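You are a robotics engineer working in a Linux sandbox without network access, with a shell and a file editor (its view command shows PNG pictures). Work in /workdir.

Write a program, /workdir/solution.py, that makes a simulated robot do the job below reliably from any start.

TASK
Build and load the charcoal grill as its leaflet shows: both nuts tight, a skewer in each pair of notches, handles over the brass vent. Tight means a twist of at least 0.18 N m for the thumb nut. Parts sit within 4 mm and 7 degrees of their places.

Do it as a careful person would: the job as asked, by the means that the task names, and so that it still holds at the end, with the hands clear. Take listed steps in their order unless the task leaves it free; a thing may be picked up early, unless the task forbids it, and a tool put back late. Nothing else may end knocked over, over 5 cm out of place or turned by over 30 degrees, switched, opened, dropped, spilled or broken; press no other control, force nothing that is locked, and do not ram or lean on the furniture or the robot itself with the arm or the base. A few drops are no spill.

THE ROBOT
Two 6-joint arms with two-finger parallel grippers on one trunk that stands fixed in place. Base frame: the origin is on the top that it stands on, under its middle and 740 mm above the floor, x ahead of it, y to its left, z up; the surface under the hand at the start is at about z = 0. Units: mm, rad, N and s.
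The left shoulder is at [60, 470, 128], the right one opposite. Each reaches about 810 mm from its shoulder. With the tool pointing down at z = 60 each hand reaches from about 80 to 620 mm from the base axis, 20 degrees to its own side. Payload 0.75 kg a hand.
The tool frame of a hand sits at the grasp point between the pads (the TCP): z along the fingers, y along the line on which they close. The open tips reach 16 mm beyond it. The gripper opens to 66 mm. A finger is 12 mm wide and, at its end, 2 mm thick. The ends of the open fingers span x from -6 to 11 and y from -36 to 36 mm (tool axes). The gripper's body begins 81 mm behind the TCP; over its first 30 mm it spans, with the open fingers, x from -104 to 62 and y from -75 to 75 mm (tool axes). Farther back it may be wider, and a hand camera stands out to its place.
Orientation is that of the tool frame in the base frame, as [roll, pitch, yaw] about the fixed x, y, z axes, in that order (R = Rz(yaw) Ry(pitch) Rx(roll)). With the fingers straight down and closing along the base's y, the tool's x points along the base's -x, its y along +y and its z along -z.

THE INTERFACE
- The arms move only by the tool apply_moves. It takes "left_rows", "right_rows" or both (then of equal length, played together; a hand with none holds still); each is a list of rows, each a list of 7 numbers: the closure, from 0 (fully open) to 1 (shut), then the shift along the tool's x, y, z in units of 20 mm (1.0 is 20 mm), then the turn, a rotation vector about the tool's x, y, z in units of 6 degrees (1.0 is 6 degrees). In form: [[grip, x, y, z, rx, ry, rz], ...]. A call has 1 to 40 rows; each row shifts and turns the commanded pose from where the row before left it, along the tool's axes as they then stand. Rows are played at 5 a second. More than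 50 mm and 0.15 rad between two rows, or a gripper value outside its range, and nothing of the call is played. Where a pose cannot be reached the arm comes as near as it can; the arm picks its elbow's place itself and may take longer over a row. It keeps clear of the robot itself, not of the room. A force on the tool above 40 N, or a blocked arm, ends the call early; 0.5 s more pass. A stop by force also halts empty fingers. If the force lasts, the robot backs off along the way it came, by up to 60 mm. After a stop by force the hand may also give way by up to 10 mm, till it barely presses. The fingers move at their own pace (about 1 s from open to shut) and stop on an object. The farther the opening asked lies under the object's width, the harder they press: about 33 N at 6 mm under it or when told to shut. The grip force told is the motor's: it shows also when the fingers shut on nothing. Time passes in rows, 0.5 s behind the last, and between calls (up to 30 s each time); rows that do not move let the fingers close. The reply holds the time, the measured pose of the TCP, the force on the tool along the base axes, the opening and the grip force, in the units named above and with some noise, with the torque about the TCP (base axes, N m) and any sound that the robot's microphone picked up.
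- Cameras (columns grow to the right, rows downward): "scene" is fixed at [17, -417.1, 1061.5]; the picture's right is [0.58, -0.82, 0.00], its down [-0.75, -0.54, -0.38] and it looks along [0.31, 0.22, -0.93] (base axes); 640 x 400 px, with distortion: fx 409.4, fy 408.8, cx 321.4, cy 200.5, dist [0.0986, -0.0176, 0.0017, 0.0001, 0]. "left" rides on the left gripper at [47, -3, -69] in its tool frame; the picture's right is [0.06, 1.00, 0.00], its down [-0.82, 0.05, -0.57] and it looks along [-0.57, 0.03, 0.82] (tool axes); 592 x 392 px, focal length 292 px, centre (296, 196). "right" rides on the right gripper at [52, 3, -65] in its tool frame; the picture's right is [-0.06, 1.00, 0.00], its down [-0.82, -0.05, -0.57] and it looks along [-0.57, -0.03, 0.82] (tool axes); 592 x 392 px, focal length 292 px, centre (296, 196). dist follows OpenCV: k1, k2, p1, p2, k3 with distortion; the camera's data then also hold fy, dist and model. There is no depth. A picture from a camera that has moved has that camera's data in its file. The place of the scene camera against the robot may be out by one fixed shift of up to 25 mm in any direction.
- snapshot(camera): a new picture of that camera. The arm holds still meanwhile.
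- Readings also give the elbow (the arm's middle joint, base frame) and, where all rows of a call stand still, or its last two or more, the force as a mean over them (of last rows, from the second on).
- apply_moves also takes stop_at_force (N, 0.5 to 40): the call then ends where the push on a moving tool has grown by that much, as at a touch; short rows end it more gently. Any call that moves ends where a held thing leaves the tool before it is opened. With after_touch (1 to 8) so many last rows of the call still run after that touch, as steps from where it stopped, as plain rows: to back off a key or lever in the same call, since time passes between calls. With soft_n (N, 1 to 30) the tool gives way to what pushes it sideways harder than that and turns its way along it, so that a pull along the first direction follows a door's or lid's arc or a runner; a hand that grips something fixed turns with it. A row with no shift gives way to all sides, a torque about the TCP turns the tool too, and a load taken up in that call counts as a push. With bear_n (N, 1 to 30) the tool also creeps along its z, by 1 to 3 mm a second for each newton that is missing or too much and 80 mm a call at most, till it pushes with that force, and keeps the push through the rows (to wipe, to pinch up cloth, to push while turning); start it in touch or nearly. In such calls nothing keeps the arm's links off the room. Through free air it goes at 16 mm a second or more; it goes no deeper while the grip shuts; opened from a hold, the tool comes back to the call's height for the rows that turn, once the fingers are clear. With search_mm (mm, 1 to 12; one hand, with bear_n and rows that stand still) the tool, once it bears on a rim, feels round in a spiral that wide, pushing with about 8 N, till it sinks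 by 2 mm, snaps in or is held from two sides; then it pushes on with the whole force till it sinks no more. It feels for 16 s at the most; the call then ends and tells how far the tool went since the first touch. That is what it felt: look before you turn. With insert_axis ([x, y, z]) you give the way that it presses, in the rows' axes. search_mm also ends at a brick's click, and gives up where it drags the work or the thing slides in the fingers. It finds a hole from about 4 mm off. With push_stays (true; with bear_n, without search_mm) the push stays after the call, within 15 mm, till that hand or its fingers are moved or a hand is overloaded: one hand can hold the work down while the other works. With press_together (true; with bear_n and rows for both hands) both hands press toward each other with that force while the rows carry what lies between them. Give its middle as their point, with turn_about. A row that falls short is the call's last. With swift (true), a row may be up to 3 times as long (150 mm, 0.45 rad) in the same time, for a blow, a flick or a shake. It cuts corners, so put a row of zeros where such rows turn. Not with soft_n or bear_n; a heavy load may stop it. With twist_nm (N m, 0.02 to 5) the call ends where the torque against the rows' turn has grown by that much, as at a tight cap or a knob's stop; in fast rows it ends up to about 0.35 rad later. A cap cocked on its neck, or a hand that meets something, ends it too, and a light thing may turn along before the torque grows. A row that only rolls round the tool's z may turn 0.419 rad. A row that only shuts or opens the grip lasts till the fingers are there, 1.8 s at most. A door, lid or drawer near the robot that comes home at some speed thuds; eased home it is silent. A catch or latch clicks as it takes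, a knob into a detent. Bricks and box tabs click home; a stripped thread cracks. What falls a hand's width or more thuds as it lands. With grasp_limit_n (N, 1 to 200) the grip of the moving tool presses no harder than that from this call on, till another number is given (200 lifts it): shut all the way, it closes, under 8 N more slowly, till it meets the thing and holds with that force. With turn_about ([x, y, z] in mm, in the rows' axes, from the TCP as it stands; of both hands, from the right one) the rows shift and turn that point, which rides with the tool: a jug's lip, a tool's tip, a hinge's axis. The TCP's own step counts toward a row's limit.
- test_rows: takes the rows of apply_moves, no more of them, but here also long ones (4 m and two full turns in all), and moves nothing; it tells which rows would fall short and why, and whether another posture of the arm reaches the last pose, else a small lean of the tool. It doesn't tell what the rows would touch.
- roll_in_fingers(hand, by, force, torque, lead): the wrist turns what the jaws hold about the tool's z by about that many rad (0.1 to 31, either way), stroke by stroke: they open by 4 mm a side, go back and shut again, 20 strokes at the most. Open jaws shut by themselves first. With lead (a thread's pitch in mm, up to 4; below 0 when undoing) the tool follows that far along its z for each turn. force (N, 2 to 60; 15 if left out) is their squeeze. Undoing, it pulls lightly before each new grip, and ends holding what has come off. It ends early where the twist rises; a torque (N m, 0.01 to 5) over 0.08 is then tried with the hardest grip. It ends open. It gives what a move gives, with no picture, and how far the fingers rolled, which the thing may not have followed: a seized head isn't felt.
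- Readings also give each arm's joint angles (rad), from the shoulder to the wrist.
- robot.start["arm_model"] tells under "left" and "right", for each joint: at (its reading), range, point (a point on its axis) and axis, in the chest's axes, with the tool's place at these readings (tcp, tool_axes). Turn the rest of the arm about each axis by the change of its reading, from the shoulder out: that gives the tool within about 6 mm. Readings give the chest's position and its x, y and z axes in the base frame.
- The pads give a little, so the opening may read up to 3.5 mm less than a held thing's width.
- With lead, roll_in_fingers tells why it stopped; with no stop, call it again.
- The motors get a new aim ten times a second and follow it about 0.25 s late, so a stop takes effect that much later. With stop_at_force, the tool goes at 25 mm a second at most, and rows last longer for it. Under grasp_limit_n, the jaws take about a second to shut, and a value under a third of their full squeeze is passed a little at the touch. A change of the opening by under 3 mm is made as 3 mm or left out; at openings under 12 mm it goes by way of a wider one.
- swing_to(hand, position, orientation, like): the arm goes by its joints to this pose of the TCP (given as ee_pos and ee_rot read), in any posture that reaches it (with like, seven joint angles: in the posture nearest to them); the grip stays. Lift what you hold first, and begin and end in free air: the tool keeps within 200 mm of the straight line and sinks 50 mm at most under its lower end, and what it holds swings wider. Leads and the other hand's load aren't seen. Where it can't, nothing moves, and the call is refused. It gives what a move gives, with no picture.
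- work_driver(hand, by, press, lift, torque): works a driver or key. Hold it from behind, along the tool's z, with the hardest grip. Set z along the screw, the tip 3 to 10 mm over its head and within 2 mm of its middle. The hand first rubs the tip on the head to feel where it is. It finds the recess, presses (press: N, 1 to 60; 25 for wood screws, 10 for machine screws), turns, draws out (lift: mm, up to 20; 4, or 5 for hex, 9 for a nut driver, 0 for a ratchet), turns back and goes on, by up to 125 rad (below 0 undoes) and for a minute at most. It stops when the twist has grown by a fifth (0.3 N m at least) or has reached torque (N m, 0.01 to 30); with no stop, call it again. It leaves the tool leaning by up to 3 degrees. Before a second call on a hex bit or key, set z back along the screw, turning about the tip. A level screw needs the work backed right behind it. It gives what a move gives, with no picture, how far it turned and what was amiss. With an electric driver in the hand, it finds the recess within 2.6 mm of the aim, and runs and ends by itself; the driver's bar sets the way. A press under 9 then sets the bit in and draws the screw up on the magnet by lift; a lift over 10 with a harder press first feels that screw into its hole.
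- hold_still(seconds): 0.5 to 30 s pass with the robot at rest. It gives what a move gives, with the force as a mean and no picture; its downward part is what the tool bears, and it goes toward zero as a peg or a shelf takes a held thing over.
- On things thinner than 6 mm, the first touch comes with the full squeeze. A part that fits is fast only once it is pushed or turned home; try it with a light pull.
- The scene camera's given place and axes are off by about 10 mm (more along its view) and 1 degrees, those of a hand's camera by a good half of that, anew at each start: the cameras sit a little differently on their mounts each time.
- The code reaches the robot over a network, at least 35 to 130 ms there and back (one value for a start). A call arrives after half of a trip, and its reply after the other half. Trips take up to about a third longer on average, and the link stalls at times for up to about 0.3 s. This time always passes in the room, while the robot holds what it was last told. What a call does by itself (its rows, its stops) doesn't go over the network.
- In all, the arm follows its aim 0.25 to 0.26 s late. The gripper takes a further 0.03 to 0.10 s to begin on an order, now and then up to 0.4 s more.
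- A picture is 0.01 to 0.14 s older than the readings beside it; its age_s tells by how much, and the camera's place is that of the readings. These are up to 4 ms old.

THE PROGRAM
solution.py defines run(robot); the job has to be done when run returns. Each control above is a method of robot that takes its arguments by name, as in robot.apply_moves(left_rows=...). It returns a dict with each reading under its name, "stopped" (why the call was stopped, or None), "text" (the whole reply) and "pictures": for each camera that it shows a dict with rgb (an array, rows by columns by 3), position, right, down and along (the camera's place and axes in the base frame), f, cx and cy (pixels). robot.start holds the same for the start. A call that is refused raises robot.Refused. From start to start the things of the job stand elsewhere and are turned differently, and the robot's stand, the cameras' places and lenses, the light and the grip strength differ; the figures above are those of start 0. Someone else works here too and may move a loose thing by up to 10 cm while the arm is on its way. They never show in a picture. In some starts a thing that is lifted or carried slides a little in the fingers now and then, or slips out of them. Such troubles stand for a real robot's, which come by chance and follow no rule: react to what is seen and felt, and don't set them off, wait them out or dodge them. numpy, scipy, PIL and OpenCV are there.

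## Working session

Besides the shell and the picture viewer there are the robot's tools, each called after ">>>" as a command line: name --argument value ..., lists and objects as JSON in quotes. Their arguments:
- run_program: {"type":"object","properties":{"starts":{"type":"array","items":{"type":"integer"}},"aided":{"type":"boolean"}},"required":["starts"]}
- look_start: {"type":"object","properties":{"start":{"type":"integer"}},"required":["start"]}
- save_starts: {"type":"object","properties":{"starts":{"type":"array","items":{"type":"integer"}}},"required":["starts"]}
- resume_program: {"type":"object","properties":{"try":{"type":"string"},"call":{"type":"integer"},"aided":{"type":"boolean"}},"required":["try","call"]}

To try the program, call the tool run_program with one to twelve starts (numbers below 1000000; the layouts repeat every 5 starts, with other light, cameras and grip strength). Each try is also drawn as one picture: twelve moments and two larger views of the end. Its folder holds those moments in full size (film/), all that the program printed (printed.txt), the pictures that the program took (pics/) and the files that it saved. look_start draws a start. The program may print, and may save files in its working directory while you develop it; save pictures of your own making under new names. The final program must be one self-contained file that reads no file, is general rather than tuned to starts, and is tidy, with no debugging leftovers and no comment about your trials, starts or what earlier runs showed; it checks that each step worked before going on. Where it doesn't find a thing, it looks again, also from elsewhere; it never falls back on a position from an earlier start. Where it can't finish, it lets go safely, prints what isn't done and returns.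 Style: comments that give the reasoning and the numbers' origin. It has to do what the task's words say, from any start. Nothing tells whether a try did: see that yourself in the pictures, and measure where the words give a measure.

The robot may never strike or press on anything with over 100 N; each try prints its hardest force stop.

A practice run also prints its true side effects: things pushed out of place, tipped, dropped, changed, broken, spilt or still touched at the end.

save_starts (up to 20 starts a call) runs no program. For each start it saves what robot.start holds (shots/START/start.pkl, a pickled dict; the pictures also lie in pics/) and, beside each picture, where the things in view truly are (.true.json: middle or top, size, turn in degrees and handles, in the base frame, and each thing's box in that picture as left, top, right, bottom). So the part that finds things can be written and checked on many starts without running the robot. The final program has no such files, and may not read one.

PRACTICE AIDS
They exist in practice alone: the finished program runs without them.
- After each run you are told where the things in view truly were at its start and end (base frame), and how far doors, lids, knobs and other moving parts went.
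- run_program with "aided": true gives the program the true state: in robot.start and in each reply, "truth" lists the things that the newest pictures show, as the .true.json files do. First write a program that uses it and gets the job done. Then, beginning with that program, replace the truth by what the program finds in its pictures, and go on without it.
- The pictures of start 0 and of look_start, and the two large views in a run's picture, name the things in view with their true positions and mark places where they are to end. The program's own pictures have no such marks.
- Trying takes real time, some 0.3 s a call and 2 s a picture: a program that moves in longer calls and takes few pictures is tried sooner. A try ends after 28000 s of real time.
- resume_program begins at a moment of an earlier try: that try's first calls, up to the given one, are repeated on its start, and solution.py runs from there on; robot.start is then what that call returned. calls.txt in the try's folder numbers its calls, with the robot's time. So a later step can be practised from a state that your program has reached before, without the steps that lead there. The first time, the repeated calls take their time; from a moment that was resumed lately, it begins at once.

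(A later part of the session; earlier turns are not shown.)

```bash
cd /workdir; cat src/10_geo.py src/20_parts.py src/30_kin.py
```

```text
import collections
import contextlib
import functools
import itertools
import re

import cv2
import numpy as np
from scipy import ndimage
from scipy.spatial import ConvexHull
from scipy.spatial.transform import Rotation

DEG = np.pi / 180
norm = np.linalg.norm


# ---------------------------------------------------------------- geometry
# A pose is a 4 x 4 matrix in mm. A step is a shift and a rotation vector.

def pose(p=(0, 0, 0), R=np.eye(3)):
    T = np.eye(4)
    T[:3, 3], T[:3, :3] = p, R
    return T


def inv(T):
    return pose(-T[:3, :3].T @ T[:3, 3], T[:3, :3].T)


def carry(T, points):
    return np.asarray(points, float) @ T[:3, :3].T + T[:3, 3]


def shift(x=0, y=0, z=0):
    return pose((x, y, z))


def turn(x=0, y=0, z=0):
    return pose(R=cv2.Rodrigues(np.array([x, y, z], float))[0])


def flat(x, y, z=0, yaw=0):
    return shift(x, y, z) @ turn(z=yaw)


def step(d):
    return shift(*d[:3]) @ turn(*d[3:])


def between(A, B):
    """The step, in A's axes, that leads from pose A to pose B."""
    T = inv(A) @ B
    return np.r_[T[:3, 3], Rotation.from_matrix(T[:3, :3]).as_rotvec()]


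def yaw_of(T):
    return np.arctan2(T[1, 0], T[0, 0])


def unit(v):
    return v / (norm(v, axis=-1, keepdims=True) + 1e-12)


def box(x0, x1, y0, y1, z0, z1):
    return np.array(list(itertools.product((x0, x1), (y0, y1), (z0, z1))), float)


def loft(*layers):
    """Corners of a solid through level rectangles (x0, x1, y0, y1, z)."""
    return np.vstack([box(*layer, layer[4])[::2] for layer in layers])


def lathe(x, y, *rings, sides=16):
    """Corners of an upright round solid through rings (radius, z)."""
    angles = np.arange(sides) * 2 * np.pi / sides
    return np.array([[x + r * np.cos(a), y + r * np.sin(a), z] for r, z in rings for a in angles])


class Shape:
    """A union of convex solids, with points sampled along its true edges."""

    def __init__(self, solids, spacing=3.0, crease=37 * DEG):
        self.solids = solids
        self.planes, self.spheres, samples = [], [], []
        for k, corners in enumerate(solids):
            hull = ConvexHull(corners)
            faces = hull.equations
            self.planes.append(np.unique(faces.round(5), axis=0))
            self.spheres.append(self.sphere(corners))
            for a, neighbours in enumerate(hull.neighbors):
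                for j, b in enumerate(neighbours):
                    if b < a or faces[a, :3] @ faces[b, :3] > 0.9999:
                        continue
                    p, q = corners[np.delete(hull.simplices[a], j)]
                    n = max(1, round(norm(q - p) / spacing))
                    samples += [[*(p + (q - p) * t), *unit(q - p), *faces[a, :3], *faces[b, :3], k]
                                for t in (np.arange(n) + 0.5) / n]
        samples = np.array(samples)
        points, _, left, right, owner = np.split(samples, [3, 6, 9, 12], axis=1)
        # An edge is false where another solid covers it or continues one of its faces.
        for k, planes in enumerate(self.planes):
            for probe in (points + 0.3 * left - 0.1 * right, points + 0.3 * right - 0.1 * left):
                covered = (probe @ planes[:, :3].T + planes[:, 3] < 0.02).all(1)
                owner[covered & (owner[:, 0] != k)] = -1
        self.points, self.along, self.left, self.right, _ = np.split(
            samples[owner[:, 0] >= 0], [3, 6, 9, 12], axis=1)
        # Facets of a round surface show only where they form its outline.
        self.smooth = (self.left * self.right).sum(1) > np.cos(crease)
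        self.corners = np.vstack(solids)
        self.low, self.high = self.corners.min(0), self.corners.max(0)
        self.centre, self.radius = self.sphere(self.corners)

    @staticmethod
    def sphere(corners):
        centre = (corners.min(0) + corners.max(0)) / 2
        return centre, norm(corners - centre, axis=1).max()

    def hides(self, eye, points, margin):
        """Which of the points (own frame) lie behind the shape, grown by margin."""
        length = norm(points - eye, axis=1)
        rays = (points - eye) / length[:, None]

        def near(centre, radius):
            t = rays @ (centre - eye)
            return (norm(centre - eye) ** 2 - t * t < (radius + margin) ** 2) & (t - radius < length)

        hidden = np.zeros(len(points), bool)
        if near(self.centre, self.radius).any():
            for planes, sphere in zip(self.planes, self.spheres):
                i = np.nonzero(near(*sphere) & ~hidden)[0]
                if len(i):
                    slope = rays[i] @ planes[:, :3].T + 1e-12
                    t = -(planes[:, :3] @ eye + planes[:, 3] - margin) / slope
                    enter = np.where(slope < 0, t, 0).max(1)
                    leave = np.where(slope > 0, t, 1e9).min(1)
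                    hidden[i] = (enter < leave - 0.1) & (enter < length[i] - 0.6 - 3 * max(margin, 0))
        return hidden

    def distance(self, points):
        """A lower bound on each point's distance from the shape; below 0 inside."""
        return np.min([(points @ p[:, :3].T + p[:, 3]).max(1) for p in self.planes], axis=0)

    def near(self, points, margin):
        """Indices of the points in the shape's bounding box, grown by margin."""
        return np.nonzero(((points > self.low - margin) & (points < self.high + margin)).all(1))[0]


# ---------------------------------------------------------------- the kit
# Sizes are those of the kit's parts, in mm. Each part's frame lies under its middle.

def case_solids():
    solids = [box(-110.5, 110.5, -65.5, 65.5, 11, FLOOR),
              loft((-87.7, 87.7, -42.7, 42.7, FLOOR), (-87.7, 87.7, -42.7, 42.7, HEARTH - 2.2),
                   (-86.2, 86.2, -41.2, 41.2, HEARTH))]
    for s in (-1, 1):
        solids += [loft(*[(-110.5, 110.5, s * 65.5, s * y, z) for y, z in ((62.5, 11), (62.5, RIM - 2), (63.8, RIM))]),
                   loft(*[(s * 110.5, s * x, -65.5, 65.5, z) for x, z in ((107.5, 11), (107.5, RIM - 2), (108.8, RIM))]),
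                   box(s * 110.5, s * 136, -13.6, 13.6, 11, 20),
                   lathe(s * STUD_X, 0, (6.05, 20), (6.05, BRICK_TOP)),
                   lathe(s * STUD_X, 0, (2.9, BRICK_TOP), (2.9, STUD_TOP - 0.5), sides=12)]
    return solids


def grate_solids():
    solids = []
    for s in (-1, 1):
        solids += [box(-86.5, 86.5, s * 34, s * 41.5, 0, 8), box(s * 79, s * 86.5, -34, 34, 0, 8)]
        solids += [box(s * x - 1.75, s * x + 1.75, -34, 34, 0, 18) for x in (17.5, 37.5, 72.5)]
        solids += [box(s * x - 2.75, s * x + 2.75, -34, 34, 0, 8) for x in (5.5, 27.5, 49.5, 60.5)]
    return solids


def log_solids():
    section = ((15, 13), (-15, 13), (7.5, 0), (-7.5, 0), (7.5, 26), (-7.5, 26))
    return [np.array([[x, y, z] for x in (-34.7, 34.7) for y, z in section])]


def clamp_solids():
    """Length along x; the pins lie toward +y and the hole, for whose rim a thin disc stands, toward -y."""
    solids = [box(-66.3, 66.3, -27.5, 27.5, 12, 15), lathe(0, -15.5, (3.9, 14), (3.9, 15.15), sides=24)]
    for s in (-1, 1):
        solids += [box(s * 63.3, s * 66.3, -27.5, 27.5, 0, 12),
                   lathe(s * PIN_Y, 15.5, (2.5, 15), (2.5, 25.5), (1.7, 27), sides=12)]
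    return solids


def rest_solids():
    solids = [box(-88, 88, -7, 7, 0, 12)]
    solids += [box(s * 88, s * 104, t * 3.4, t * 7, 0, 12) for s in (-1, 1) for t in (-1, 1)]
    gaps = (-90, *NOTCHES, 90)
    return solids + [loft((a + 3, b - 3, -3, 3, 12), (a + 8, b - 8, -3, 3, 20)) for a, b in zip(gaps, gaps[1:])]


def skewer_solids():
    """The frame lies under the middle cube; the handle points toward -x."""
    def rod(radius, x0, x1):
        return lathe(0, ROD, (radius, x0), (radius, x1), sides=12)[:, [2, 0, 1]]

    return ([box(x - 8.75, x + 8.75, -10.6, 10.6, 0.5, 20.5) for x in (-28.5, 0, 28.5)]
            + [rod(8.7, -20, 20), rod(2, -69, 69), box(-99, -69, -4.1, 4.1, 8.7, 12.3)])


FLOOR, HEARTH, RIM, BRICK_TOP, CLAMP_TOP, STUD_TOP = 16.5, 40.5, 62.5, 94.5, 97.3, 107
TRAY, ROD = 4, 10.5  # the skewers lie this high, on a tray, and their rods this much higher
STUD_X, PIN_Y, NOTCHES = 125, 54, (-63, -21, 21, 63)
PITCH, THREAD = 1.0, 6.7  # a nut goes down 1 mm a turn, and this far from where it first bites
TWIST = 0.23  # N m: safely over the 0.18 asked for, and under the 0.28 at which the pads slip on a nut
SHAPES = {
    "case": Shape(case_solids(), 4),
    "long brick": Shape([box(-53, 53, -9, 9, 0, 78)]),
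    "short brick": Shape([box(-43, 43, -9, 9, 0, 78)]),
    "grate": Shape(grate_solids(), 5),
    "log": Shape(log_solids(), crease=70 * DEG),
    "clamp": Shape(clamp_solids()),
    "nut": Shape([lathe(0, 0, (12.8, 0), (12.8, 13), (10.2, 16), sides=32)]),
    "rest": Shape(rest_solids()),
    "skewer": Shape(skewer_solids()),
    # An A3 sheet that leans back by 30 degrees; its frame lies at the middle of its foot.
    "leaflet": Shape([carry(turn(y=30 * DEG), box(0, 2, -210, 210, 0, 297))], 6),
    # The hand cameras see only a wall's foot; higher up, room is left for a window sill.
    "wall": Shape([box(0, 200, -900, 900, -100, 900), box(-60, 0, -900, 900, 370, 900)], 500),
    "room for hands": Shape([box(-70, 70, -90, 90, -110, 188)], 10),  # round a brick that lies flat
    "clutter": Shape([box(0, 900, -900, 900, -200, 0)], 500),
    "mast": Shape([lathe(0, 0, (55, 0), (55, 60), sides=8), lathe(0, 0, (30, 60), (30, 900), sides=8)], 30),
    "arm stand": Shape([lathe(0, 0, (105, 0), (105, 25), (70, 80), (70, 170))], 30),
}
ROLLS_ALIKE = {"long brick": 180, "short brick": 180, "nut": 180, "log": 60}  # degrees about its x

# How a part is taken: where the fingertips go in its frame, the tool's turns about the vertical
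# in degrees, the part's width between the fingers, the openings to come with, and, for a tight
# spot, how far the grip may slide along the part (mm) and lean across it (degrees).
Part = collections.namedtuple("Part", "mass tips turns width openings slide lean squeeze", defaults=[200])
PARTS = {
    "long brick": Part(0.15, (0, 0, 54), (0, 180), 18, (44, 30), 30, 6),
    "short brick": Part(0.12, (0, 0, 54), (0, 180), 18, (44, 30), 24, 6),
    "grate": Part(0.15, (0, 0, 10), (90, 270), 38.5, (52,), 20, 6),
    "log": Part(0.03, (0, 0, 8), (0, 180), 30, (50, 40), 20, 12),
    "clamp": Part(0.08, (0, 0, 4), (0, 180), 55, (66,), 40, 6),
    "nut": Part(0.03, (0, 0, 3), range(0, 360, 30), 25.6, (46, 34), 0, 0),
    "rest": Part(0.08, (0, 0, 2.5), (0, 180), 14, (34, 22), 76, 24),
    "skewer": Part(0.03, (-80, 0, 5), (0,), 8, (22,), 0, 24, 10),  # the full squeeze can break its handle
}


# ---------------------------------------------------------------- arm geometry
# Six joints: waist, shoulder, elbow, forearm roll, wrist pitch, wrist roll. The link
# lengths are those of the robot's arm model. Poses here are relative to the shoulder.

UPPER_ARM, FOREARM, HAND = np.array([60.0, 0, 300]), 300.0, 200.0
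DOWN = turn(y=np.pi)


def links(q):
    """The frames of upper arm, forearm, forearm roll, wrist and tool."""
    upper = turn(z=q[0]) @ turn(y=q[1])
    fore = upper @ shift(*UPPER_ARM) @ turn(y=q[2])
    roll = fore @ turn(z=q[3])
    wrist = roll @ shift(z=FOREARM) @ turn(y=q[4])
    return upper, fore, roll, wrist, wrist @ shift(z=HAND) @ turn(z=q[5])


def joints(T):
    """Joint angles of a tool pose, with the elbow up; out of reach the arm is stretched."""
    wrist = T[:3, 3] - HAND * T[:3, 2]
    a, b, d = norm(UPPER_ARM), FOREARM, norm(wrist)
    kink = np.arctan2(UPPER_ARM[0], UPPER_ARM[2])
    waist = np.arctan2(wrist[1], wrist[0])
    shoulder = (np.arctan2(norm(wrist[:2]), wrist[2]) - kink
                - np.arccos(np.clip((a * a + d * d - b * b) / (2 * a * d), -1, 1)))
    elbow = np.pi + kink - np.arccos(np.clip((a * a + b * b - d * d) / (2 * a * b), -1, 1))
    M = inv(turn(z=waist) @ turn(y=shoulder + elbow)) @ T
    return np.array([waist, shoulder, elbow, np.arctan2(M[1, 2], M[0, 2]),
                     np.arccos(np.clip(M[2, 2], -1, 1)), np.arctan2(M[2, 1], -M[2, 0])])


def weight_torques(q, load=0.0):
    """Gravity's torque on each joint in N m, from rough link masses and a load in kg."""
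    upper, fore, roll, wrist, tool = links(q)
    masses = [(0.79, carry(upper, 0.68 * UPPER_ARM)), (0.33, carry(fore, (0, 0, 120))),
              (0.41, carry(roll, (0, 0, 240))), (0.12, carry(wrist, (0, 0, 45))),
              (0.62, carry(tool, (-20, 0, -110))), (load, tool[:3, 3])]
    torques = np.zeros(6)
    for j, (frame, column) in enumerate(((upper, 1), (fore, 1), (roll, 2), (wrist, 1), (tool, 2))):
        lever = sum(kg * (centre - frame[:3, 3]) for kg, centre in masses[j:])
        torques[j + 1] = 0.00981 * (lever[0] * frame[1, column] - lever[1] * frame[0, column])
    return torques


class Calibration:
    """Maps an arm's readings to where its tool and camera truly are.

    The unknowns are six joint zeros, the stand's pose, the camera's pose on its mount and
    how far each joint bends per N m. SPREAD is their size before anything is seen, after
    the tolerances stated for the robot.
    """

    SPREAD = np.r_[[0.04] * 6, [6] * 3, [0.008] * 3, [5] * 3, [0.012] * 3, [0.004] * 6]

    def __init__(self, shoulder, mount):
        self.shoulder, self.mount = shoulder, mount
        self.errors = np.zeros(len(self.SPREAD))

    def read_joints(self, reading):
        return joints(inv(self.shoulder) @ reading)

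    def read_pose(self, q):
        return self.shoulder @ links(q)[-1]

    def bend(self, q, errors):
        return errors[:6] + errors[18:24] * weight_torques(q)

    def tool(self, q, change=0):
        errors = self.errors + change
        return self.shoulder @ step(errors[6:12]) @ links(q + self.bend(q, errors))[-1]

    def camera_in_tool(self, change=0):
        return self.mount @ step((self.errors + change)[12:18])

    def camera(self, q, change=0):
        return self.tool(q, change) @ self.camera_in_tool(change)

    def camera_slopes(self, q):
        """The camera's step per unit of each unknown."""
        here = self.camera(q)
        changes = np.diag(self.SPREAD * 0.01)
        return np.array([between(here, self.camera(q, c)) / c.sum() for c in changes]).T

    def joints_for(self, T):
        """The joint readings at which the tool truly has pose T."""
        q = joints(inv(self.shoulder @ step(self.errors[6:12])) @ T)
        return q - self.bend(q - self.bend(q, self.errors), self.errors)


def finger_solids(opening):
    """Both fingers in the tool frame: a tapering blade on a round root."""
    blade = np.vstack([box(-1.5, 8.5, 0, 1.5, 16, 16)[::2],
                       [[-23, 4.5, -60], [29, 4.5, -60], [24.5, 33.5, -60], [-23, 33.5, -60]]])
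    root = box(0, 26, 11, 45, -75, -44)
    return [(solid + (0, opening / 2, 0)) * (1, s, 1) for solid in (blade, root) for s in (-1, 1)]
```

```bash
cd /workdir; cat src/40_view.py src/50_find.py
```

```text
# ---------------------------------------------------------------- measuring in pictures

FIXED = np.array([1e-3] * 3 + [1e-6] * 3)
RESTING = np.array([20, 20, 0.02, 2e-4, 2e-4, 0.3])  # free to slide and turn on its support
ROUGHLY = np.array([20, 20, 2, 0.002, 0.002, 0.3])  # likewise, with the support's height in doubt
TUMBLED = np.repeat((3, 0.1), 3)


class Body:
    """One thing and where it is believed to be; a fit turns it about its pivot."""

    def __init__(self, kind, T, pivot=np.eye(4), shape=None):
        self.kind, self.shape, self.T, self.pivot = kind, shape or SHAPES[kind], T, pivot

    @property
    def toppled(self):
        """Whether it lies on its side on the table."""
        return abs(self.T[2, 1]) > 0.85 and carry(self.T, self.shape.centre)[2] < 20

    @property
    def with_room(self):
        """The space that has to be free for the hands to get at it."""
        return Body("room for hands", self.T) if self.toppled and "brick" in self.kind else self

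    def moved(self, d):
        return self.T @ self.pivot @ step(d) @ inv(self.pivot)


class View:
    """A hand camera's picture with the camera's pose T."""

    def __init__(self, picture, calibration):
        self.rgb, self.f = np.asarray(picture["rgb"]), picture["f"]
        self.centre = np.array([picture["cx"] - 0.5, picture["cy"]])  # in array indices
        self.calibration = calibration
        self.q = calibration.read_joints(self.stated_pose(picture) @ inv(calibration.mount))
        self.T = calibration.camera(self.q)
        self.image = cv2.GaussianBlur(self.rgb.astype(np.float32), (0, 0), 0.7)
        self.mask = np.zeros(self.rgb.shape[:2], np.uint8)

    @staticmethod
    def stated_pose(picture):
        u, _, vt = np.linalg.svd(np.c_[picture["right"], picture["down"], picture["along"]])
        return pose(picture["position"], u @ vt)

    def pixels(self, seen):
        return seen[..., :2] / np.maximum(seen[..., 2:], 1) * self.f + self.centre

    def project(self, points):
        return self.pixels(carry(inv(self.T), points))

    def clear(self, uv, border=3, mask=None):
        """Which pixels lie in the picture and are not masked."""
        mask = self.mask if mask is None else mask
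        ok = ((uv > border) & (uv < np.array(mask.shape[::-1]) - 1 - border)).all(-1)
        column, row = uv[ok].round().astype(int).T
        ok[ok] = mask[row, column] == 0
        return ok

    def silhouette(self, solids, T, grow):
        mask = np.zeros_like(self.mask)
        for corners in solids:
            seen = carry(inv(self.T) @ T, corners)
            ahead, behind = seen[seen[:, 2] > 5], seen[seen[:, 2] <= 5]
            if len(ahead):
                cuts = [a + (b - a) * (a[2] - 5) / (a[2] - b[2]) for a in ahead for b in behind]
                outline = self.pixels(np.vstack([ahead, *cuts])).round().astype(np.int32)
                cv2.fillConvexPoly(mask, cv2.convexHull(outline), 1)
        return cv2.dilate(mask, np.ones((2 * grow + 1,) * 2, np.uint8))

    def visible(self, body, scene):
        """Indices of the body's edge points that this picture should show."""
        shape, eye = body.shape, carry(inv(body.T), self.T[:3, 3])
        rays = unit(shape.points - eye)
        left, right = (rays * shape.left).sum(1) < 0, (rays * shape.right).sum(1) < 0
        seen = carry(inv(self.T) @ body.T, shape.points)
        i = np.nonzero(np.where(shape.smooth, left != right, left | right) & (seen[:, 2] > 25)
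                       & (np.abs((rays * shape.along).sum(1)) < 0.97) & self.clear(self.pixels(seen)))[0]
        if len(i):
            i = i[~shape.hides(eye, shape.points[i], -0.05)]
        for other in scene:
            if len(i) and other is not body:
                back = inv(other.T)
                i = i[~other.shape.hides(carry(back, self.T[:3, 3]), carry(back @ body.T, shape.points[i]), 0.3)]
        return i


class Edges:
    """What a picture shows across a body's expected edges, to `reach` pixels either side."""

    def __init__(self, view, body, index, reach):
        self.reach, self.index = reach, index
        M = inv(view.T) @ body.T
        points = body.shape.points[index]
        seen = carry(M, points)
        uv = view.pixels(seen)
        along = unit(view.pixels(carry(M, points + 0.2 * body.shape.along[index])) - uv)
        across = np.c_[-along[:, 1], along[:, 0]]

        # Contrast in half-pixel steps, averaged over three lines side by side.
        line = uv[:, None] + 0.5 * np.arange(-2 * reach - 1, 2 * reach + 2)[:, None] * across[:, None]
        colour = sum(cv2.remap(view.image, (line + k * along[:, None]).astype(np.float32), None,
                               cv2.INTER_LINEAR, borderMode=cv2.BORDER_REPLICATE) for k in (-1.5, 0, 1.5)) / 3
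        change = norm(colour[:, 2:] - colour[:, :-2], axis=2) * view.clear(line[:, 1:-1], 1)
        # Dividing by the root of the brightness evens out dark and bright parts.
        self.contrast = 4.6 * change / np.sqrt(colour[:, 1:-1].mean(2) + 6)

        # Peaks above the grain, placed to a fraction of a pixel by a parabola.
        a, b, c = change[:, :-2], change[:, 1:-1], change[:, 2:]
        peak = (b >= a) & (b > c) & (a > 0) & (c > 0) & (self.contrast[:, 1:-1] > 2.5)
        place = np.arange(1, 4 * reach) + 0.5 * (a - c) / np.minimum(a - 2 * b + c, -1e-6)
        self.offsets = np.where(peak, place / 2 - reach, 0)
        self.strength = peak * np.minimum(self.contrast[:, 1:-1] / 15, 1)

        # How far each point moves across its edge per step of the body or of the camera.
        slope = np.c_[across, -(across * seen[:, :2]).sum(1) / seen[:, 2]] * view.f / seen[:, 2:]
        self.by_camera = -np.c_[slope, np.cross(seen, slope)]
        slope = slope @ M[:3, :3]
        self.by_body = np.c_[slope, np.cross(points - body.pivot[:3, 3], slope)]

    def match(self, expected, width):
        """Each point's best peak near the expected offset, and a weight for it."""
        weights = self.strength / (1 + ((self.offsets.T - expected).T / width) ** 2) ** 2
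        rows, best = np.arange(len(weights)), weights.argmax(1)
        return self.offsets[rows, best], weights[rows, best]


COARSE_TO_FINE = ((7, 3.0), (4, 1.5), (3, 0.7))  # search reach and match width in pixels
WIDE_SEARCH = ((16, 8.0), *COARSE_TO_FINE)
STEADY = np.array([0.3] * 3 + [0.001] * 3)  # what a calibrated camera pose may still be off by


def fit(views, scene, free, landmarks=(), calibrations=(), slack=STEADY, stages=COARSE_TO_FINE):
    """Adjusts poses till the bodies' edges lie on those in the pictures.

    `free` maps a body to how far it may be off, in its own axes. Landmarks stay put and
    steady the cameras, each of which may differ by `slack` from its calibrated pose. The
    calibrations given are refined along with the bodies.
    """
    spreads = [*free.values(), *[c.SPREAD for c in calibrations]]
    ends = np.cumsum([0] + [len(s) for s in spreads])
    slot = {item: slice(a, b) for item, a, b in zip([*free, *calibrations], ends, ends[1:])}
    stiffness = 1 / np.concatenate([[], *spreads]) ** 2
    anchors = {item: item.T for item in [*free, *views]}
    shown = [[(b, view.visible(b, scene)) for b in [*free, *landmarks]] for view in views]
    for reach, width in stages:
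        drift = np.concatenate([[], *[between(anchors[b] @ b.pivot, b.T @ b.pivot) for b in free],
                                *[c.errors for c in calibrations]])
        terms = []
        for view, bodies in zip(views, shown):
            # Each view's unknowns are the shared ones followed by its own camera step.
            tie = np.c_[np.zeros((6, ends[-1])), np.eye(6)]
            if view.calibration in calibrations:
                tie[:, slot[view.calibration]] = -view.calibration.camera_slopes(view.q)
                anchors[view] = view.calibration.camera(view.q)
            terms.append((tie / slack[:, None], between(view.T, anchors[view]) / slack,
                          [(b, Edges(view, b, i, reach)) for b, i in bodies if len(i)]))
        shared, own = np.zeros(ends[-1]), np.zeros((len(views), 6))
        for _ in range(5):
            H, g, blocks = np.diag(stiffness), -stiffness * drift, []
            for (tie, gap, seen), camera_step in zip(terms, own):
                A, b = tie.T @ tie, tie.T @ gap
                for body, edges in seen:
                    columns, J = np.arange(ends[-1], ends[-1] + 6), edges.by_camera
                    if body in free:
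                        columns, J = np.r_[slot[body], columns], np.c_[edges.by_body, J]
                    offsets, weights = edges.match(J @ np.r_[shared, camera_step][columns], width)
                    A[np.ix_(columns, columns)] += J.T * weights @ J
                    b[columns] += J.T @ (weights * offsets)
                block = np.linalg.solve(A[-6:, -6:], np.c_[A[-6:, :-6], b[-6:]])
                H += A[:-6, :-6] - A[:-6, -6:] @ block[:, :-1]
                g += b[:-6] - A[:-6, -6:] @ block[:, -1]
                blocks.append(block)
            shared = np.linalg.solve(H, g)
            own = [block[:, -1] - block[:, :-1] @ shared for block in blocks]
        for view, camera_step in zip(views, own):
            view.T = view.T @ step(camera_step)
        for body in free:
            body.T = body.moved(shared[slot[body]])
        for calibration in calibrations:
            calibration.errors = calibration.errors + shared[slot[calibration]]


def support(views, scene, body):
    """The share of the body's expected edges that the pictures show, and how many points were expected.

    A thing that has moved lengthwise still fits along most of its length, so the worst
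    sixth of it makes up half of the result.
    """
    found, place = [], []
    for view in views:
        index = view.visible(body, scene)
        if len(index):
            found.extend(Edges(view, body, index, 3).match(0, 1.5)[1] > 0.17)
            place.extend(body.shape.points[index, 0])
    if not found:
        return 0.0, 0
    share, sixths = np.mean(found), np.linspace(body.shape.low[0], body.shape.high[0], 7)
    hits, expected = (np.histogram(place, sixths, weights=w)[0] for w in (np.array(found, float), None))
    return (share + ((hits + 10 * share) / (expected + 10)).min()) / 2, len(found)


def refit(views, scene, body, spread, guesses=(), searches=(COARSE_TO_FINE, WIDE_SEARCH)):
    """Fits one body, and again more widely and from other guesses while its support is poor; returns that support."""
    results = []
    for guess, stages in itertools.product([body.T, *guesses], searches):
        body.T = guess
        fit(views, scene, {body: spread}, slack=FIXED, stages=stages)
        share = support(views, scene, body)[0]
        results.append((share + 0.1 * (not results), share, body.T))  # a later try must do clearly better
        if share > 0.85:
            break
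    _, share, body.T = max(results, key=lambda result: result[0])
    return share


def beside(T, *distances):
    """Poses at these distances from T along its own x and y."""
    return [T @ shift(d * x, d * y) for d in distances for x, y in ((0, 1), (0, -1), (1, 0), (-1, 0))]


def calibrate_by_features(views, calibrations):
    """A first calibration that needs no known thing: rays to matching spots must meet."""
    sift, features = cv2.SIFT_create(500, contrastThreshold=0.02), []
    for view in views:
        spots, codes = sift.detectAndCompute(cv2.convertScaleAbs(16 * np.sqrt(view.image.mean(2))), 1 - view.mask)
        if len(spots) > 1:
            uv = np.array([s.pt for s in spots])
            rays = unit(np.c_[(uv - view.centre) / view.f, np.ones(len(uv))])
            features.append((views.index(view), rays, np.sqrt(codes / codes.sum(1, keepdims=True))))
    pairs = []
    for (a, rays_a, codes_a), (b, rays_b, codes_b) in itertools.combinations(features, 2):
        unlike = 1 - codes_a @ codes_b.T
        best, ranked = unlike.argmin(1), np.partition(unlike, 1, axis=1)
        good = (ranked[:, 0] < 0.55 * ranked[:, 1]) & (unlike.argmin(0)[best] == np.arange(len(best)))
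        pairs += [[a, b, *rays_a[k], *rays_b[best[k]]] for k in np.nonzero(good)[0]]
    pairs = np.array(pairs).reshape(-1, 8)
    first, second = pairs[:, :2].astype(int).T

    def misses(errors):
        change = dict(zip(calibrations, errors.reshape(len(calibrations), -1)))
        T = np.array([v.calibration.camera(v.q, change[v.calibration]) for v in views])
        ray_a = np.einsum("nij,nj->ni", T[first, :3, :3], pairs[:, 2:5])
        ray_b = np.einsum("nij,nj->ni", T[second, :3, :3], pairs[:, 5:8])
        baseline = T[second, :3, 3] - T[first, :3, 3]
        plane_a, plane_b = np.cross(baseline, ray_a), np.cross(baseline, ray_b)
        return views[0].f * (plane_a * ray_b).sum(1) / np.sqrt((plane_a ** 2 + plane_b ** 2).sum(1) + 1e-9)

    spread = np.tile(Calibration.SPREAD, len(calibrations))
    x = np.zeros(len(spread))
    for width in (30, 20, 10, 5, 3, 2, 1.5, 1, 1, 1):
        miss = misses(x * spread)
        if width in (30, 5, 1.5):
            J = np.array([(misses((x + 0.01 * d) * spread) - miss) / 0.01 for d in np.eye(len(x))]).T
        weights = 1 / (width + miss ** 2 / width) ** 2
        x -= np.linalg.solve(J.T * weights @ J + np.eye(len(x)), J.T @ (weights * miss) + x)
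    for calibration, change in zip(calibrations, (x * spread).reshape(len(calibrations), -1)):
        calibration.errors = calibration.errors + change
    for view in views:
        view.T = view.calibration.camera(view.q)


# ---------------------------------------------------------------- finding things

def tints(rgb):
    """Sorts colours by their red and blue against green, which light and shade hardly change."""
    level = np.log(rgb + 4.0)
    red, blue = level[..., 0] - level[..., 1], level[..., 2] - level[..., 1]
    green = (red < -0.11) & (blue < -0.04) & (red + blue < -0.24)
    warm = (red > 0) & (red - blue > 0.2)
    return {"green": green, "grey": ~green & (red - blue < 0.3), "clay": warm | (rgb.min(-1) > 170),
            "brass": (blue < -0.45) & (red > 0) & (red < 0.45), "red": (red > 0.4) & (blue > -0.25)}


TINT = {"long brick": "clay", "short brick": "clay", "nut": "brass", "skewer": "red"}  # all else is grey


class Survey:
    """Pictures laid onto level planes: an edge agrees in all of them only at its own height."""

    CELL, BINS, LEVEL = 1.5, 12, 3.0  # mm per cell, directions of an edge, mm between planes

    def __init__(self, views, known, area):
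        self.views, self.origin = views, np.array(area[::2], float)
        self.size = tuple(int(n) for n in (area[1::2] - self.origin) / self.CELL)
        self.open = [1 - np.max([v.mask] + [v.silhouette(b.shape.solids, b.T, 2) for b in known], axis=0)
                     for v in views]
        self.edge_maps, self.tint_maps = {}, {}

    def laid(self, z):
        """Yields each view's window on the plane, its colours there and where they count."""
        cells = np.array([[self.CELL, 0, self.origin[0]], [0, self.CELL, self.origin[1]], [0, 0, z], [0, 0, 1]])
        for view, unmasked in zip(self.views, self.open):
            # Rays flatter than 35 degrees are too coarse to be of use.
            foot, radius = (view.T[:2, 3] - self.origin) / self.CELL, 1.4 * (view.T[2, 3] - z) / self.CELL
            lens = np.array([[view.f, 0, view.centre[0]], [0, view.f, view.centre[1]], [0, 0, 1]])
            H, flags = lens @ inv(view.T)[:3] @ cells, cv2.WARP_INVERSE_MAP
            valid = cv2.warpPerspective(unmasked, H, self.size, flags=flags)
            valid &= cv2.circle(np.zeros_like(valid), (int(foot[0]), int(foot[1])), max(0, int(radius)), 1, -1)
            valid = cv2.erode(valid, np.ones((5, 5), np.uint8))
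            x, y, w, h = cv2.boundingRect(valid)
            if min(w, h) > 8:
                window, H = np.s_[y:y + h, x:x + w], H @ [[1, 0, x], [0, 1, y], [0, 0, 1]]
                yield window, cv2.warpPerspective(view.image, H, (w, h), flags=flags | cv2.INTER_LINEAR), valid[window]

    def edges(self, z):
        """For each direction, the share of the views that show such an edge at height z."""
        if z not in self.edge_maps:
            total = np.zeros((self.BINS + 1, *self.size[::-1]), np.float32)
            for window, colours, valid in self.laid(z):
                root = np.sqrt(colours + 6)
                dx, dy = cv2.Sobel(root, -1, 1, 0), cv2.Sobel(root, -1, 0, 1)
                cos, sin = (cv2.transform(m, np.ones((1, 3))) for m in (dx * dx - dy * dy, 2 * dx * dy))
                power = cv2.magnitude(cos, sin) + 1e-6
                strength = np.clip(np.sqrt(power) / 4 - 0.25, 0, 1) * valid
                for k, angle in enumerate(np.arange(self.BINS) * 2 * np.pi / self.BINS):
                    aligned = cv2.addWeighted(cos, -np.cos(angle), sin, -np.sin(angle), 0) / power
                    total[k][window] += np.clip(5 * aligned - 3.6, 0, 1) * strength
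                total[-1][window] += valid
            self.edge_maps[z] = (255 * total[:-1] / (total[-1] + 0.7)).astype(np.uint8)
        return self.edge_maps[z]

    def tint(self, name, z):
        """The share of the views that show this tint at height z."""
        if (name, z) not in self.tint_maps:
            total = np.zeros((2, *self.size[::-1]), np.float32)
            for window, colours, valid in self.laid(z):
                total[0][window] += tints(colours)[name] * valid
                total[1][window] += valid
            self.tint_maps[name, z] = (255 * total[0] / (total[1] + 0.1)).astype(np.uint8)
        return self.tint_maps[name, z]

    def gather(self, maps, points):
        """For each cell, the mean of the maps at these offsets from it."""
        total, (w, h) = np.zeros(self.size[::-1], np.uint16), self.size
        for values, (x, y) in zip(maps, (points[:, :2] / self.CELL).round().astype(int)):
            if abs(x) < w and abs(y) < h:
                total[max(0, -y):h - max(0, y), max(0, -x):w - max(0, x)] += \
                    values[max(0, y):h + min(0, y), max(0, x):w + min(0, x)]
        return total.astype(np.float32) / (255 * len(points))

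    def candidates(self, kind, shape, lie, count):
        """The likeliest poses of a thing that lies in this way, with their scores."""
        up = lie[2, :3]
        points, along = carry(lie, shape.points), shape.along @ lie[:3, :3].T
        left, right = shape.left @ up > 0.01, shape.right @ up > 0.01
        outline = ((left != right) & (np.abs(along[:, 2]) < 0.1)
                   & ~shape.hides(1e4 * up, shape.points, -0.05))
        levels = (points[:, 2] / self.LEVEL).round() * self.LEVEL
        outline &= (levels[:, None] == levels[outline]).mean(1) > 0.12
        outline = np.nonzero(outline)[0]
        outline = outline[np.linspace(0, len(outline) - 1, 60).astype(int)]
        ring = np.array([(x, y, 0) for x in (-1, -0.5, 0, 0.5, 1) for y in (-1, 0, 1) if 1 in (abs(x), abs(y))])
        ring *= points.max(0) + 8

        best, yaws = np.zeros((2, *self.size[::-1]), np.float32)
        for yaw in np.arange(0, np.pi * (2 if kind == "skewer" else 1), 2.5 / shape.radius):
            bins = ((np.arctan2(along[:, 1], along[:, 0]) + yaw) / np.pi * self.BINS).round().astype(int)
            score = self.gather([self.edges(levels[i])[bins[i] % self.BINS] for i in outline],
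                                carry(turn(z=yaw), points[outline]))
            if kind != "skewer":  # those lie on a tray; all else has the green table round it
                score *= 0.5 + 0.5 * self.gather([self.tint("green", 0)] * len(ring), carry(turn(z=yaw), ring))
            yaws[score > best] = yaw
            best = np.maximum(best, score)
        best *= 0.3 + 0.7 / 255 * cv2.blur(self.tint(TINT.get(kind, "grey"), levels[outline].max()), (7, 7))
        found = []
        for _ in range(count):
            _, score, _, (x, y) = cv2.minMaxLoc(best)
            found.append((score, flat(*self.origin + self.CELL * np.array([x, y]), 0, yaws[y, x]) @ lie))
            cv2.circle(best, (x, y), 12, 0, -1)
        return found

    def tumbled(self, kind, scene, random):
        """The likeliest poses of a thing that may lie anyhow, on the table or on something.

        Random poses are scored by the edges and the tint in the space that nothing known takes up.
        The best, if unlike each other, are varied over and over while the edges are made sharper.
        """
        shape, levels = SHAPES[kind], np.arange(0, 138, self.LEVEL)
        edges = (np.array([self.edges(z) for z in levels]).transpose(3, 2, 0, 1) / np.float32(255)) ** 2
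        tint = np.array([self.tint(TINT.get(kind, "grey"), z) for z in levels]).T / 255
        origin, cell, last = np.r_[self.origin, 0], np.r_[self.CELL, self.CELL, self.LEVEL], np.subtract(tint.shape, 1)
        cells = np.indices(tint.shape).reshape(3, -1).T
        for body in scene:
            points = carry(inv(body.T), origin + cell * cells)
            near = body.shape.near(points, 2)
            taken = tuple(cells[near[body.shape.distance(points[near]) < 2]].T)
            edges[taken] = tint[taken] = 0
        pick = random.choice(np.nonzero(~shape.smooth)[0], 120)
        spokes = shape.points[pick] - shape.centre

        def at(points):
            return tuple(np.clip((points - origin) / cell + 0.5, 0, last).astype(int).T)

        def scores(middles, R):
            offsets, along = spokes @ R.transpose(0, 2, 1), (shape.along[pick] @ R.transpose(0, 2, 1)).T
            bins = (np.arctan2(along[1], along[0]) / np.pi * self.BINS).round().astype(int) % self.BINS
            upper = np.maximum(shape.left[pick] @ R[:, 2].T, shape.right[pick] @ R[:, 2].T) > 0.4
            return ((blurred[at(middles[:, None] + offsets) + (bins,)] * upper).sum(0) / (upper.sum(0) + 5)
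                    * tint[at(middles[:, None] + 0.7 * offsets[:, :20])].mean(0) ** 2)

        # Lying level, on a face and on the table are each given about even odds.
        angles = random.uniform((-np.pi, -1.1, -np.pi), (np.pi, 1.1, np.pi), (60000, 3))
        angles[::2, 0], angles[:30000, 1] = (angles[::2, 0] * 2 / np.pi).round() * np.pi / 2, 0
        R = Rotation.from_euler("xyz", angles).as_matrix()
        middles = origin + cell * last * random.normal((0.5, 0.5, 0), (0.12, 0.12, 0.6), (len(R), 3)).clip(0, 1)
        middles[:, 2] -= (R[:, 2] @ spokes.T).min(1)
        half = shape.high - shape.centre
        stride = np.r_[2, 1, 1, 1 / np.sqrt(half @ half - half ** 2)]
        for blur in (5, 3, 2, 1):
            blurred = ndimage.uniform_filter(ndimage.maximum_filter(edges, (blur, blur, 1, 1)), (blur, blur, 1, 1))
            for _ in range(4):
                score = np.concatenate([scores(middles[k:k + 5000], R[k:k + 5000]) for k in range(0, len(R), 5000)])
                traits = np.c_[middles, np.abs(R.reshape(-1, 9)) * shape.radius / 2]
                best, left = [], np.argsort(-score)[:6000]
                while len(left) and len(best) < 30 * blur:
                    best.append(left[0])
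                    left = left[norm(traits[left] - traits[left[0]], axis=1) > 14]
                middles, R = middles[best * 50], R[best * 50]
                steps = random.normal(0, blur * stride, (len(R), 6)) * np.linspace(0, 2, 50).repeat(len(best))[:, None]
                middles = middles + np.einsum("nij,nj->ni", R, steps[:, :3])
                R = R @ Rotation.from_rotvec(steps[:, 3:]).as_matrix()
        return [pose(middles[k], R[k]) @ shift(*-shape.centre) for k in range(len(best))]

    def leaflet(self):
        """The leaflet's pose, from the notch that it cuts out of the table's green."""
        green, y = self.tint("green", 0), np.linspace(-204, 204, 24)
        inside = np.array([(4, v) for v in y] + [(x, s * 204) for x in (10, 20, 30, 40) for s in (-1, 1)])
        outside = np.array([(-4, v) for v in y] + [(x, s * 218) for x in (0, 5, 10, 15) for s in (-1, 1)])
        options = []
        for yaw in np.arange(-20, 20, 0.8) * DEG:
            R = turn(z=yaw)[:2, :2]
            contrast = self.gather([green] * 32, outside @ R.T) - self.gather([green] * 32, inside @ R.T)
            _, score, _, cell = cv2.minMaxLoc(contrast)
            options.append((score, *self.origin + self.CELL * np.array(cell), 0, yaw))
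        score, *place = max(options)
        return [Body("leaflet", flat(*place))] if score > 0.4 else []

    def walls(self):
        """A wall may stand wherever the table is seen to end, ahead and on the right."""
        green = cv2.morphologyEx((self.tint("green", 0) > 128).astype(np.uint8), cv2.MORPH_OPEN, np.ones((7, 7)))
        rim = cv2.convexHull(cv2.findNonZero(green))[:, 0] * self.CELL + self.origin
        middle, walls = (rim.min(0) + rim.max(0)) / 2, []
        for side in (0, -90):
            reach, yaw = min((((rim - middle) @ turn(z=yaw)[:2, 0]).max(), yaw)
                             for yaw in (side + np.arange(-8, 8, 0.25)) * DEG)
            walls.append(Body("wall", flat(*middle, 0, yaw) @ shift(x=reach)))
        return walls

    def room(self):
        return self.leaflet() + self.walls()


def colours(views, scene, body, points):
    """The colours that the views show at these points of the body, where nothing hides them."""
    found, points = [], carry(body.T, points)
    for view in views:
        uv = view.project(points)
        shown = view.clear(uv) & (carry(inv(view.T), points)[:, 2] > 25)
        for other in {body, *scene}:
            shown &= ~other.shape.hides(carry(inv(other.T), view.T[:3, 3]), carry(inv(other.T), points), -0.05)
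        found.extend(view.image[tuple(uv[shown].round().astype(int).T[::-1])])
    return np.array(found).reshape(-1, 3)


def gap(shape, T, body):
    """A lower bound on the distance between a shape at pose T and a body, up to 30 mm."""
    least, M = 30.0, inv(body.T) @ T
    centre = carry(M, shape.centre)
    if norm(centre - centre.clip(body.shape.low, body.shape.high)) < shape.radius + least:
        for points, other in ((carry(M, shape.points), body.shape), (carry(inv(M), body.shape.points), shape)):
            near = points[other.near(points, 30)]
            if len(near):
                least = min(least, other.distance(near).min())
    return least


def has_room(body, scene):
    return all(gap(body.shape, body.T, other) > -3 for other in scene)


# Tall and telling things come first, so that they are masked while the others are sought.
SEARCH_ORDER = ("case", "long brick", "short brick", "nut", "skewer", "clamp", "rest", "grate", "log")


def discover(views, scene, wanted, area):
    """Bodies for as many of the wanted kinds as the views show in the area."""
    known, missing = list(scene), list(wanted)
    # What is missed at first often shows in a second round, with all else masked.
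    for kind in SEARCH_ORDER * (2 if len(wanted) > 1 else 1):
        if kind not in missing:
            continue
        options, lie = [], shift(z=TRAY * (kind == "skewer"))
        for score, T in Survey(views, known, area).candidates(kind, SHAPES[kind], lie, missing.count(kind) + 4):
            body = Body(kind, T)
            if score > 0.12 and has_room(body, known):
                share = refit(views, known, body, ROUGHLY, [], [COARSE_TO_FINE])
                if 0.4 < share < 0.7:
                    share = refit(views, known, body, ROUGHLY, [T @ turn(z=np.pi), *beside(T, 6)], [COARSE_TO_FINE])
                options.append((share, score, body))
        dbg(kind, [(round(float(a), 2), round(b, 2)) for a, b, c in options])
        for share, score, body in sorted(options, key=lambda o: -o[0] ** 3 * o[1]):
            if kind in missing and share > 0.6 and has_room(body, known):
                known.append(body)
                missing.remove(kind)
    return known[len(scene):]


def discover_fallen(views, scene, unmasked, kind, near, random):
    """A body, in a list, for a part that has fallen near this point, maybe onto the unmasked things."""
    area = np.repeat(near[:2], 2) + (70 + SHAPES[kind].radius) * np.array([-1, 1, -1, 1])
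    best, found, middle = 0.65, [], shift(*SHAPES[kind].centre)
    for T in Survey(views, [b for b in scene if b not in unmasked], area).tumbled(kind, scene, random):
        body = Body(kind, T, middle)
        share = refit(views, scene, body, TUMBLED, map(body.moved, np.pi * np.eye(6)[3:]), [COARSE_TO_FINE])
        if share > best and has_room(body, scene) and carry(body.T, body.shape.corners)[:, 2].min() > -4:
            alike = [body.moved((0, 0, 0, roll * DEG, 0, 0)) for roll in range(0, 360, ROLLS_ALIKE.get(kind, 360))]
            best, found = share, [Body(kind, max(alike, key=lambda P: P[2, 2]))]
    dbg('fallen', kind, best, [(carry(b.T, b.shape.centre), b.T[2, :3] * 100) for b in found])
    return found
```

```bash
cd /workdir; cat src/60_arm.py
```

```text
# ---------------------------------------------------------------- moving one arm

class Trouble(Exception):
    """A step did not work out."""


@functools.lru_cache(maxsize=None)
def hand_shape(opening):
    """Fingers, slide bar, camera, bracket and wrist in the tool frame."""
    return Shape(finger_solids(opening) + [box(-25, 25, -75, 75, -115, -81), box(25, 64, -25, 25, -115, -64),
                                           box(-104, -25, -35, 35, -150, -93), box(-40, 40, -40, 40, -230, -115)], 8)


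class Arm:
    """One arm, moved by where its tool truly is to be."""

    def __init__(self, robot, side):
        self.robot, self.side, self.outward = robot, side, 1 if side == "left" else -1
        reading = self.reading(robot.start)
        mount = inv(reading) @ View.stated_pose(robot.start["pictures"][side])
        self.calibration = Calibration(shift(60, 470 * self.outward, 128), mount)
        self.aim, self.aim_known = reading, False  # the commanded pose, in the readings' terms
        self.closure, self.at_ease = 0.0, True
        self.elbow_room = np.inf  # from the shoulder to a wall beside it
        self.learnt_lag = np.zeros((2, 6))  # per joint, for turning down and up
        self.held, self.hold = None, None  # the part in the fingers and its pose in the tool frame
        self.origin = None  # where that part was taken from
        self.note(robot.start)

    def reading(self, reply):
        return pose(reply[self.side + "_ee_pos"], Rotation.from_euler("xyz", reply[self.side + "_ee_rot"]).as_matrix())

    def note(self, reply):
        self.q = self.calibration.read_joints(self.reading(reply))
        self.opening, self.angles = reply[self.side + "_opening"], reply[self.side + "_joint angles"]
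        if self.held:
            self.held.T = self.tool @ self.hold

    @property
    def tool(self):
        return self.calibration.tool(self.q)

    @property
    def lost_hold(self):
        return bool(self.held) and self.opening < PARTS[self.held.kind].width / 4

    def joints_for(self, T):
        return self.calibration.joints_for(T)

    def leeway(self, q):
        """The room that a posture leaves, in mm: for the elbow before a wall's sill, and for the
        joints (50 mm to the rad) before limits that lie a little inside their ranges."""
        elbow_out = self.outward * (300 * np.sin(q[1]) + 27) * np.sin(q[0]) + 24 * abs(np.cos(q[0])) + 87
        spare = np.minimum(q - (-2, -0.9, 0.62, -2.5, 0.3, -2.9), (2, 1.15, 2.9, 2.5, 2.1, 2.9) - q)
        return min(self.elbow_room - elbow_out, 50 * spare.min())

    def reaches(self, T, leeway=0):
        return self.leeway(self.joints_for(T)) > leeway

    def lag(self, q, ways):
        """How far the aim must lead each joint for it to reach q, turning in these ways (-1 to 1).

        Shoulder and elbow sag by 2.7 mrad per N m. Friction holds every joint back by a few
        mrad more; what these figures miss is learnt from the readings.
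        """
        torques = weight_torques(q, PARTS[self.held.kind].mass if self.held else 0)
        friction = np.array([1.7, 4.5 + 1.25 * abs(torques[1]), 8, 2, 4, 2]) / 1000
        down, up = self.learnt_lag
        return ways * friction - torques * [0, 0.0027, 0.0027, 0, 0, 0] + down + (up - down) * (1 + ways) / 2

    def row(self, d=np.zeros(6)):
        return [self.closure, *(d / np.repeat((20, 6 * DEG), 3)).tolist()]

    def apply(self, rows, **options):
        """Plays rows; returns why the robot stopped early, if it did."""
        for k in range(0, len(rows), 40):
            reply = self.robot.apply_moves(**{self.side + "_rows": rows[k:k + 40]}, **options)
            self.note(reply)
            if "arm leant on" in reply["text"] and self.leeway(self.q) > -6:
                self.elbow_room -= 8
            if reply["stopped"]:
                self.aim, self.aim_known, self.at_ease = self.reading(reply), False, False
                return reply["stopped"]
        return None

    def play(self, aims, still=0):
        """Leads the aim through these postures, in rows that keep under the limits for a row."""
        poses = [self.aim]
        for q in aims:
            start = self.calibration.read_joints(poses[-1])
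            for count in itertools.count(1):
                leg = [self.calibration.read_pose(p) for p in np.linspace(start, q, count + 1)]
                if all(norm(d[:3]) < 35 and norm(d[3:]) < 0.13 for d in map(between, leg, leg[1:])):
                    break
            poses += leg[1:]
        poses += poses[-1:] * still
        self.aim, self.at_ease = poses[-1], False
        stopped = self.apply([self.row(d) for d in map(between, poses, poses[1:])])
        if self.lost_hold:
            raise Trouble(f"a {self.held.kind} slipped out of the fingers")
        if stopped:
            raise Trouble(f"the {self.side} arm was {stopped}")

    def spin(self, to, lead=0.0, **options):
        """Turns the last joint alone to an angle, advancing by `lead` a turn; returns why it stopped early."""
        angle = to - self.calibration.read_joints(self.aim)[5]
        advance, roll = np.array([[0, 0, lead / (2 * np.pi), 0, 0, 0], [0, 0, 0, 0, 0, 1]]) * angle
        count = int(abs(angle) / 0.3) + 1
        self.aim = self.aim @ step(advance + roll)
        return self.apply([self.row(advance)] * bool(lead) + [self.row(roll / count)] * count, **options)

    def neutral_aim(self):
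        """The aim at which the arm stays where it is without pushing on anything."""
        return self.calibration.read_pose(self.q + self.lag(self.q, 0))

    def reset_aim(self):
        """Sets the commanded pose outright: the robot doesn't tell it, and a sum of many rows drifts."""
        self.aim = self.neutral_aim()
        self.note(self.robot.swing_to(hand=self.side, position=self.aim[:3, 3].tolist(), like=list(self.angles),
                                      orientation=Rotation.from_matrix(self.aim[:3, :3]).as_euler("xyz").tolist()))
        self.aim_known = True

    def swing(self, postures):
        """Goes through the postures by the joints, in free air."""
        if not self.aim_known:
            self.reset_aim()
        self.play([q + self.lag(q, np.sign(q - before)) for before, q in zip([self.q, *postures], postures)], still=2)

    def glide(self, *poses, pace=10, learn=False):
        """Moves the tool straight from pose to pose at up to `pace` mm a row; returns how far off it ends.

        The soft joints overshoot a jerk, so each leg first takes up their friction, and the last one ends slowly.
        """
        if not all(self.reaches(T, -8) for T in poses):
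            raise Trouble(f"the {self.side} arm can't reach there")
        q, aims = self.q, [self.calibration.read_joints(self.aim)]
        for start, end in zip([self.tool, *poses], poses):
            way = between(start, end)
            left = length = max(norm(way[:3]), 100 * norm(way[3:]), 0.1)
            while left:
                after = max(left - pace, 0.4 * left * (end is poses[-1] and left > 0.7))
                before, q = q, self.joints_for(start @ step(way * (1 - after / length)))
                ways = np.clip((q - before) * length / (left - after) / 0.002, -1, 1)
                if left == length:
                    aims += list(np.linspace(aims[-1], before + self.lag(before, ways), 3)[1:])
                aims.append(q + self.lag(q, ways))
                left = after
        self.play(aims[1:], still=1)
        miss = norm((self.tool - poses[-1])[:3, 3])
        if learn and self.aim_known and miss < 6:  # a greater miss comes from a touch
            share = 0.18 + 0.1 * np.outer((-1, 1), ways)
            self.learnt_lag = np.clip(self.learnt_lag + share * (q - self.q), -0.008, 0.008)
            dbg('LAG', self.side, self.held and self.held.kind, self.q, ways, self.calibration.read_joints(self.aim), length)
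        dbg('   glide', (self.tool[:3, 3] - poses[-1][:3, 3]).round(1), np.degrees(between(poses[-1], self.tool)[3:]).round(1), ((q - self.q) * 1000).round(1), ways.round())
        return miss

    def settle(self, T, tolerance=0.7):
        """Comes down to T through free air, and again from above while the readings lie beside it."""
        self.glide(T, learn=True)
        for _ in range(3):
            if norm((self.tool[:3, 3] - T[:3, 3]) * (1, 1, 0.5)) > tolerance:
                self.glide(shift(z=6) @ T, T, learn=True)

    def feel_down(self, distance):
        """Goes on down after a descent, in short steps; False as soon as the tool lags behind.

        No joint turns back meanwhile, so friction stays as it is and only a touch adds to the lag.
        """
        lag = 0
        for _ in range(round(distance / 1.5)):
            start = self.tool
            change = self.joints_for(shift(z=-1.5) @ start) - self.joints_for(start)
            self.play([self.calibration.read_joints(self.aim) + change])
            lag = max(0, lag + 1.5 + (self.tool - start)[2, 3])
            dbg('    feel', (self.tool - start)[:3, 3], round(lag, 1))
            if lag > 2:  # from 3.5 mm on a clamp tips in the fingers
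                return False
        return True

    def set_fingers(self, opening, squeeze=200):
        """Works the fingers, first easing the arm so that it neither sinks nor springs aside."""
        before = self.aim
        if not self.at_ease:
            self.aim, self.at_ease = self.neutral_aim(), True
        easing = self.row(between(before, self.aim))
        self.closure = float(np.clip(1 - opening / 66, 0, 1))
        self.apply([easing, self.row(), self.row()], grasp_limit_n=squeeze)

    def wait(self, seconds):
        self.note(self.robot.hold_still(seconds=seconds))

    def twist(self):
        """Turns the nut between the fingers on a little; True if it bears the twist asked for."""
        reply = self.robot.roll_in_fingers(hand=self.side, by=2.0, force=40, lead=PITCH, torque=TWIST)
        self.note(reply)
        self.aim, self.aim_known, self.at_ease = self.neutral_aim(), False, True
        self.set_fingers(46)
        slipping = re.search(r"slip, at about ([0-9.]+)", reply["text"])
        return "rose to the torque" in reply["text"] or bool(slipping) and float(slipping[1]) >= 0.2

    def look(self):
        view = View(self.robot.snapshot(camera=self.side)["pictures"][self.side], self.calibration)
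        view.mask = view.silhouette(finger_solids(self.opening), self.calibration.tool(view.q), 4)
        return view
```

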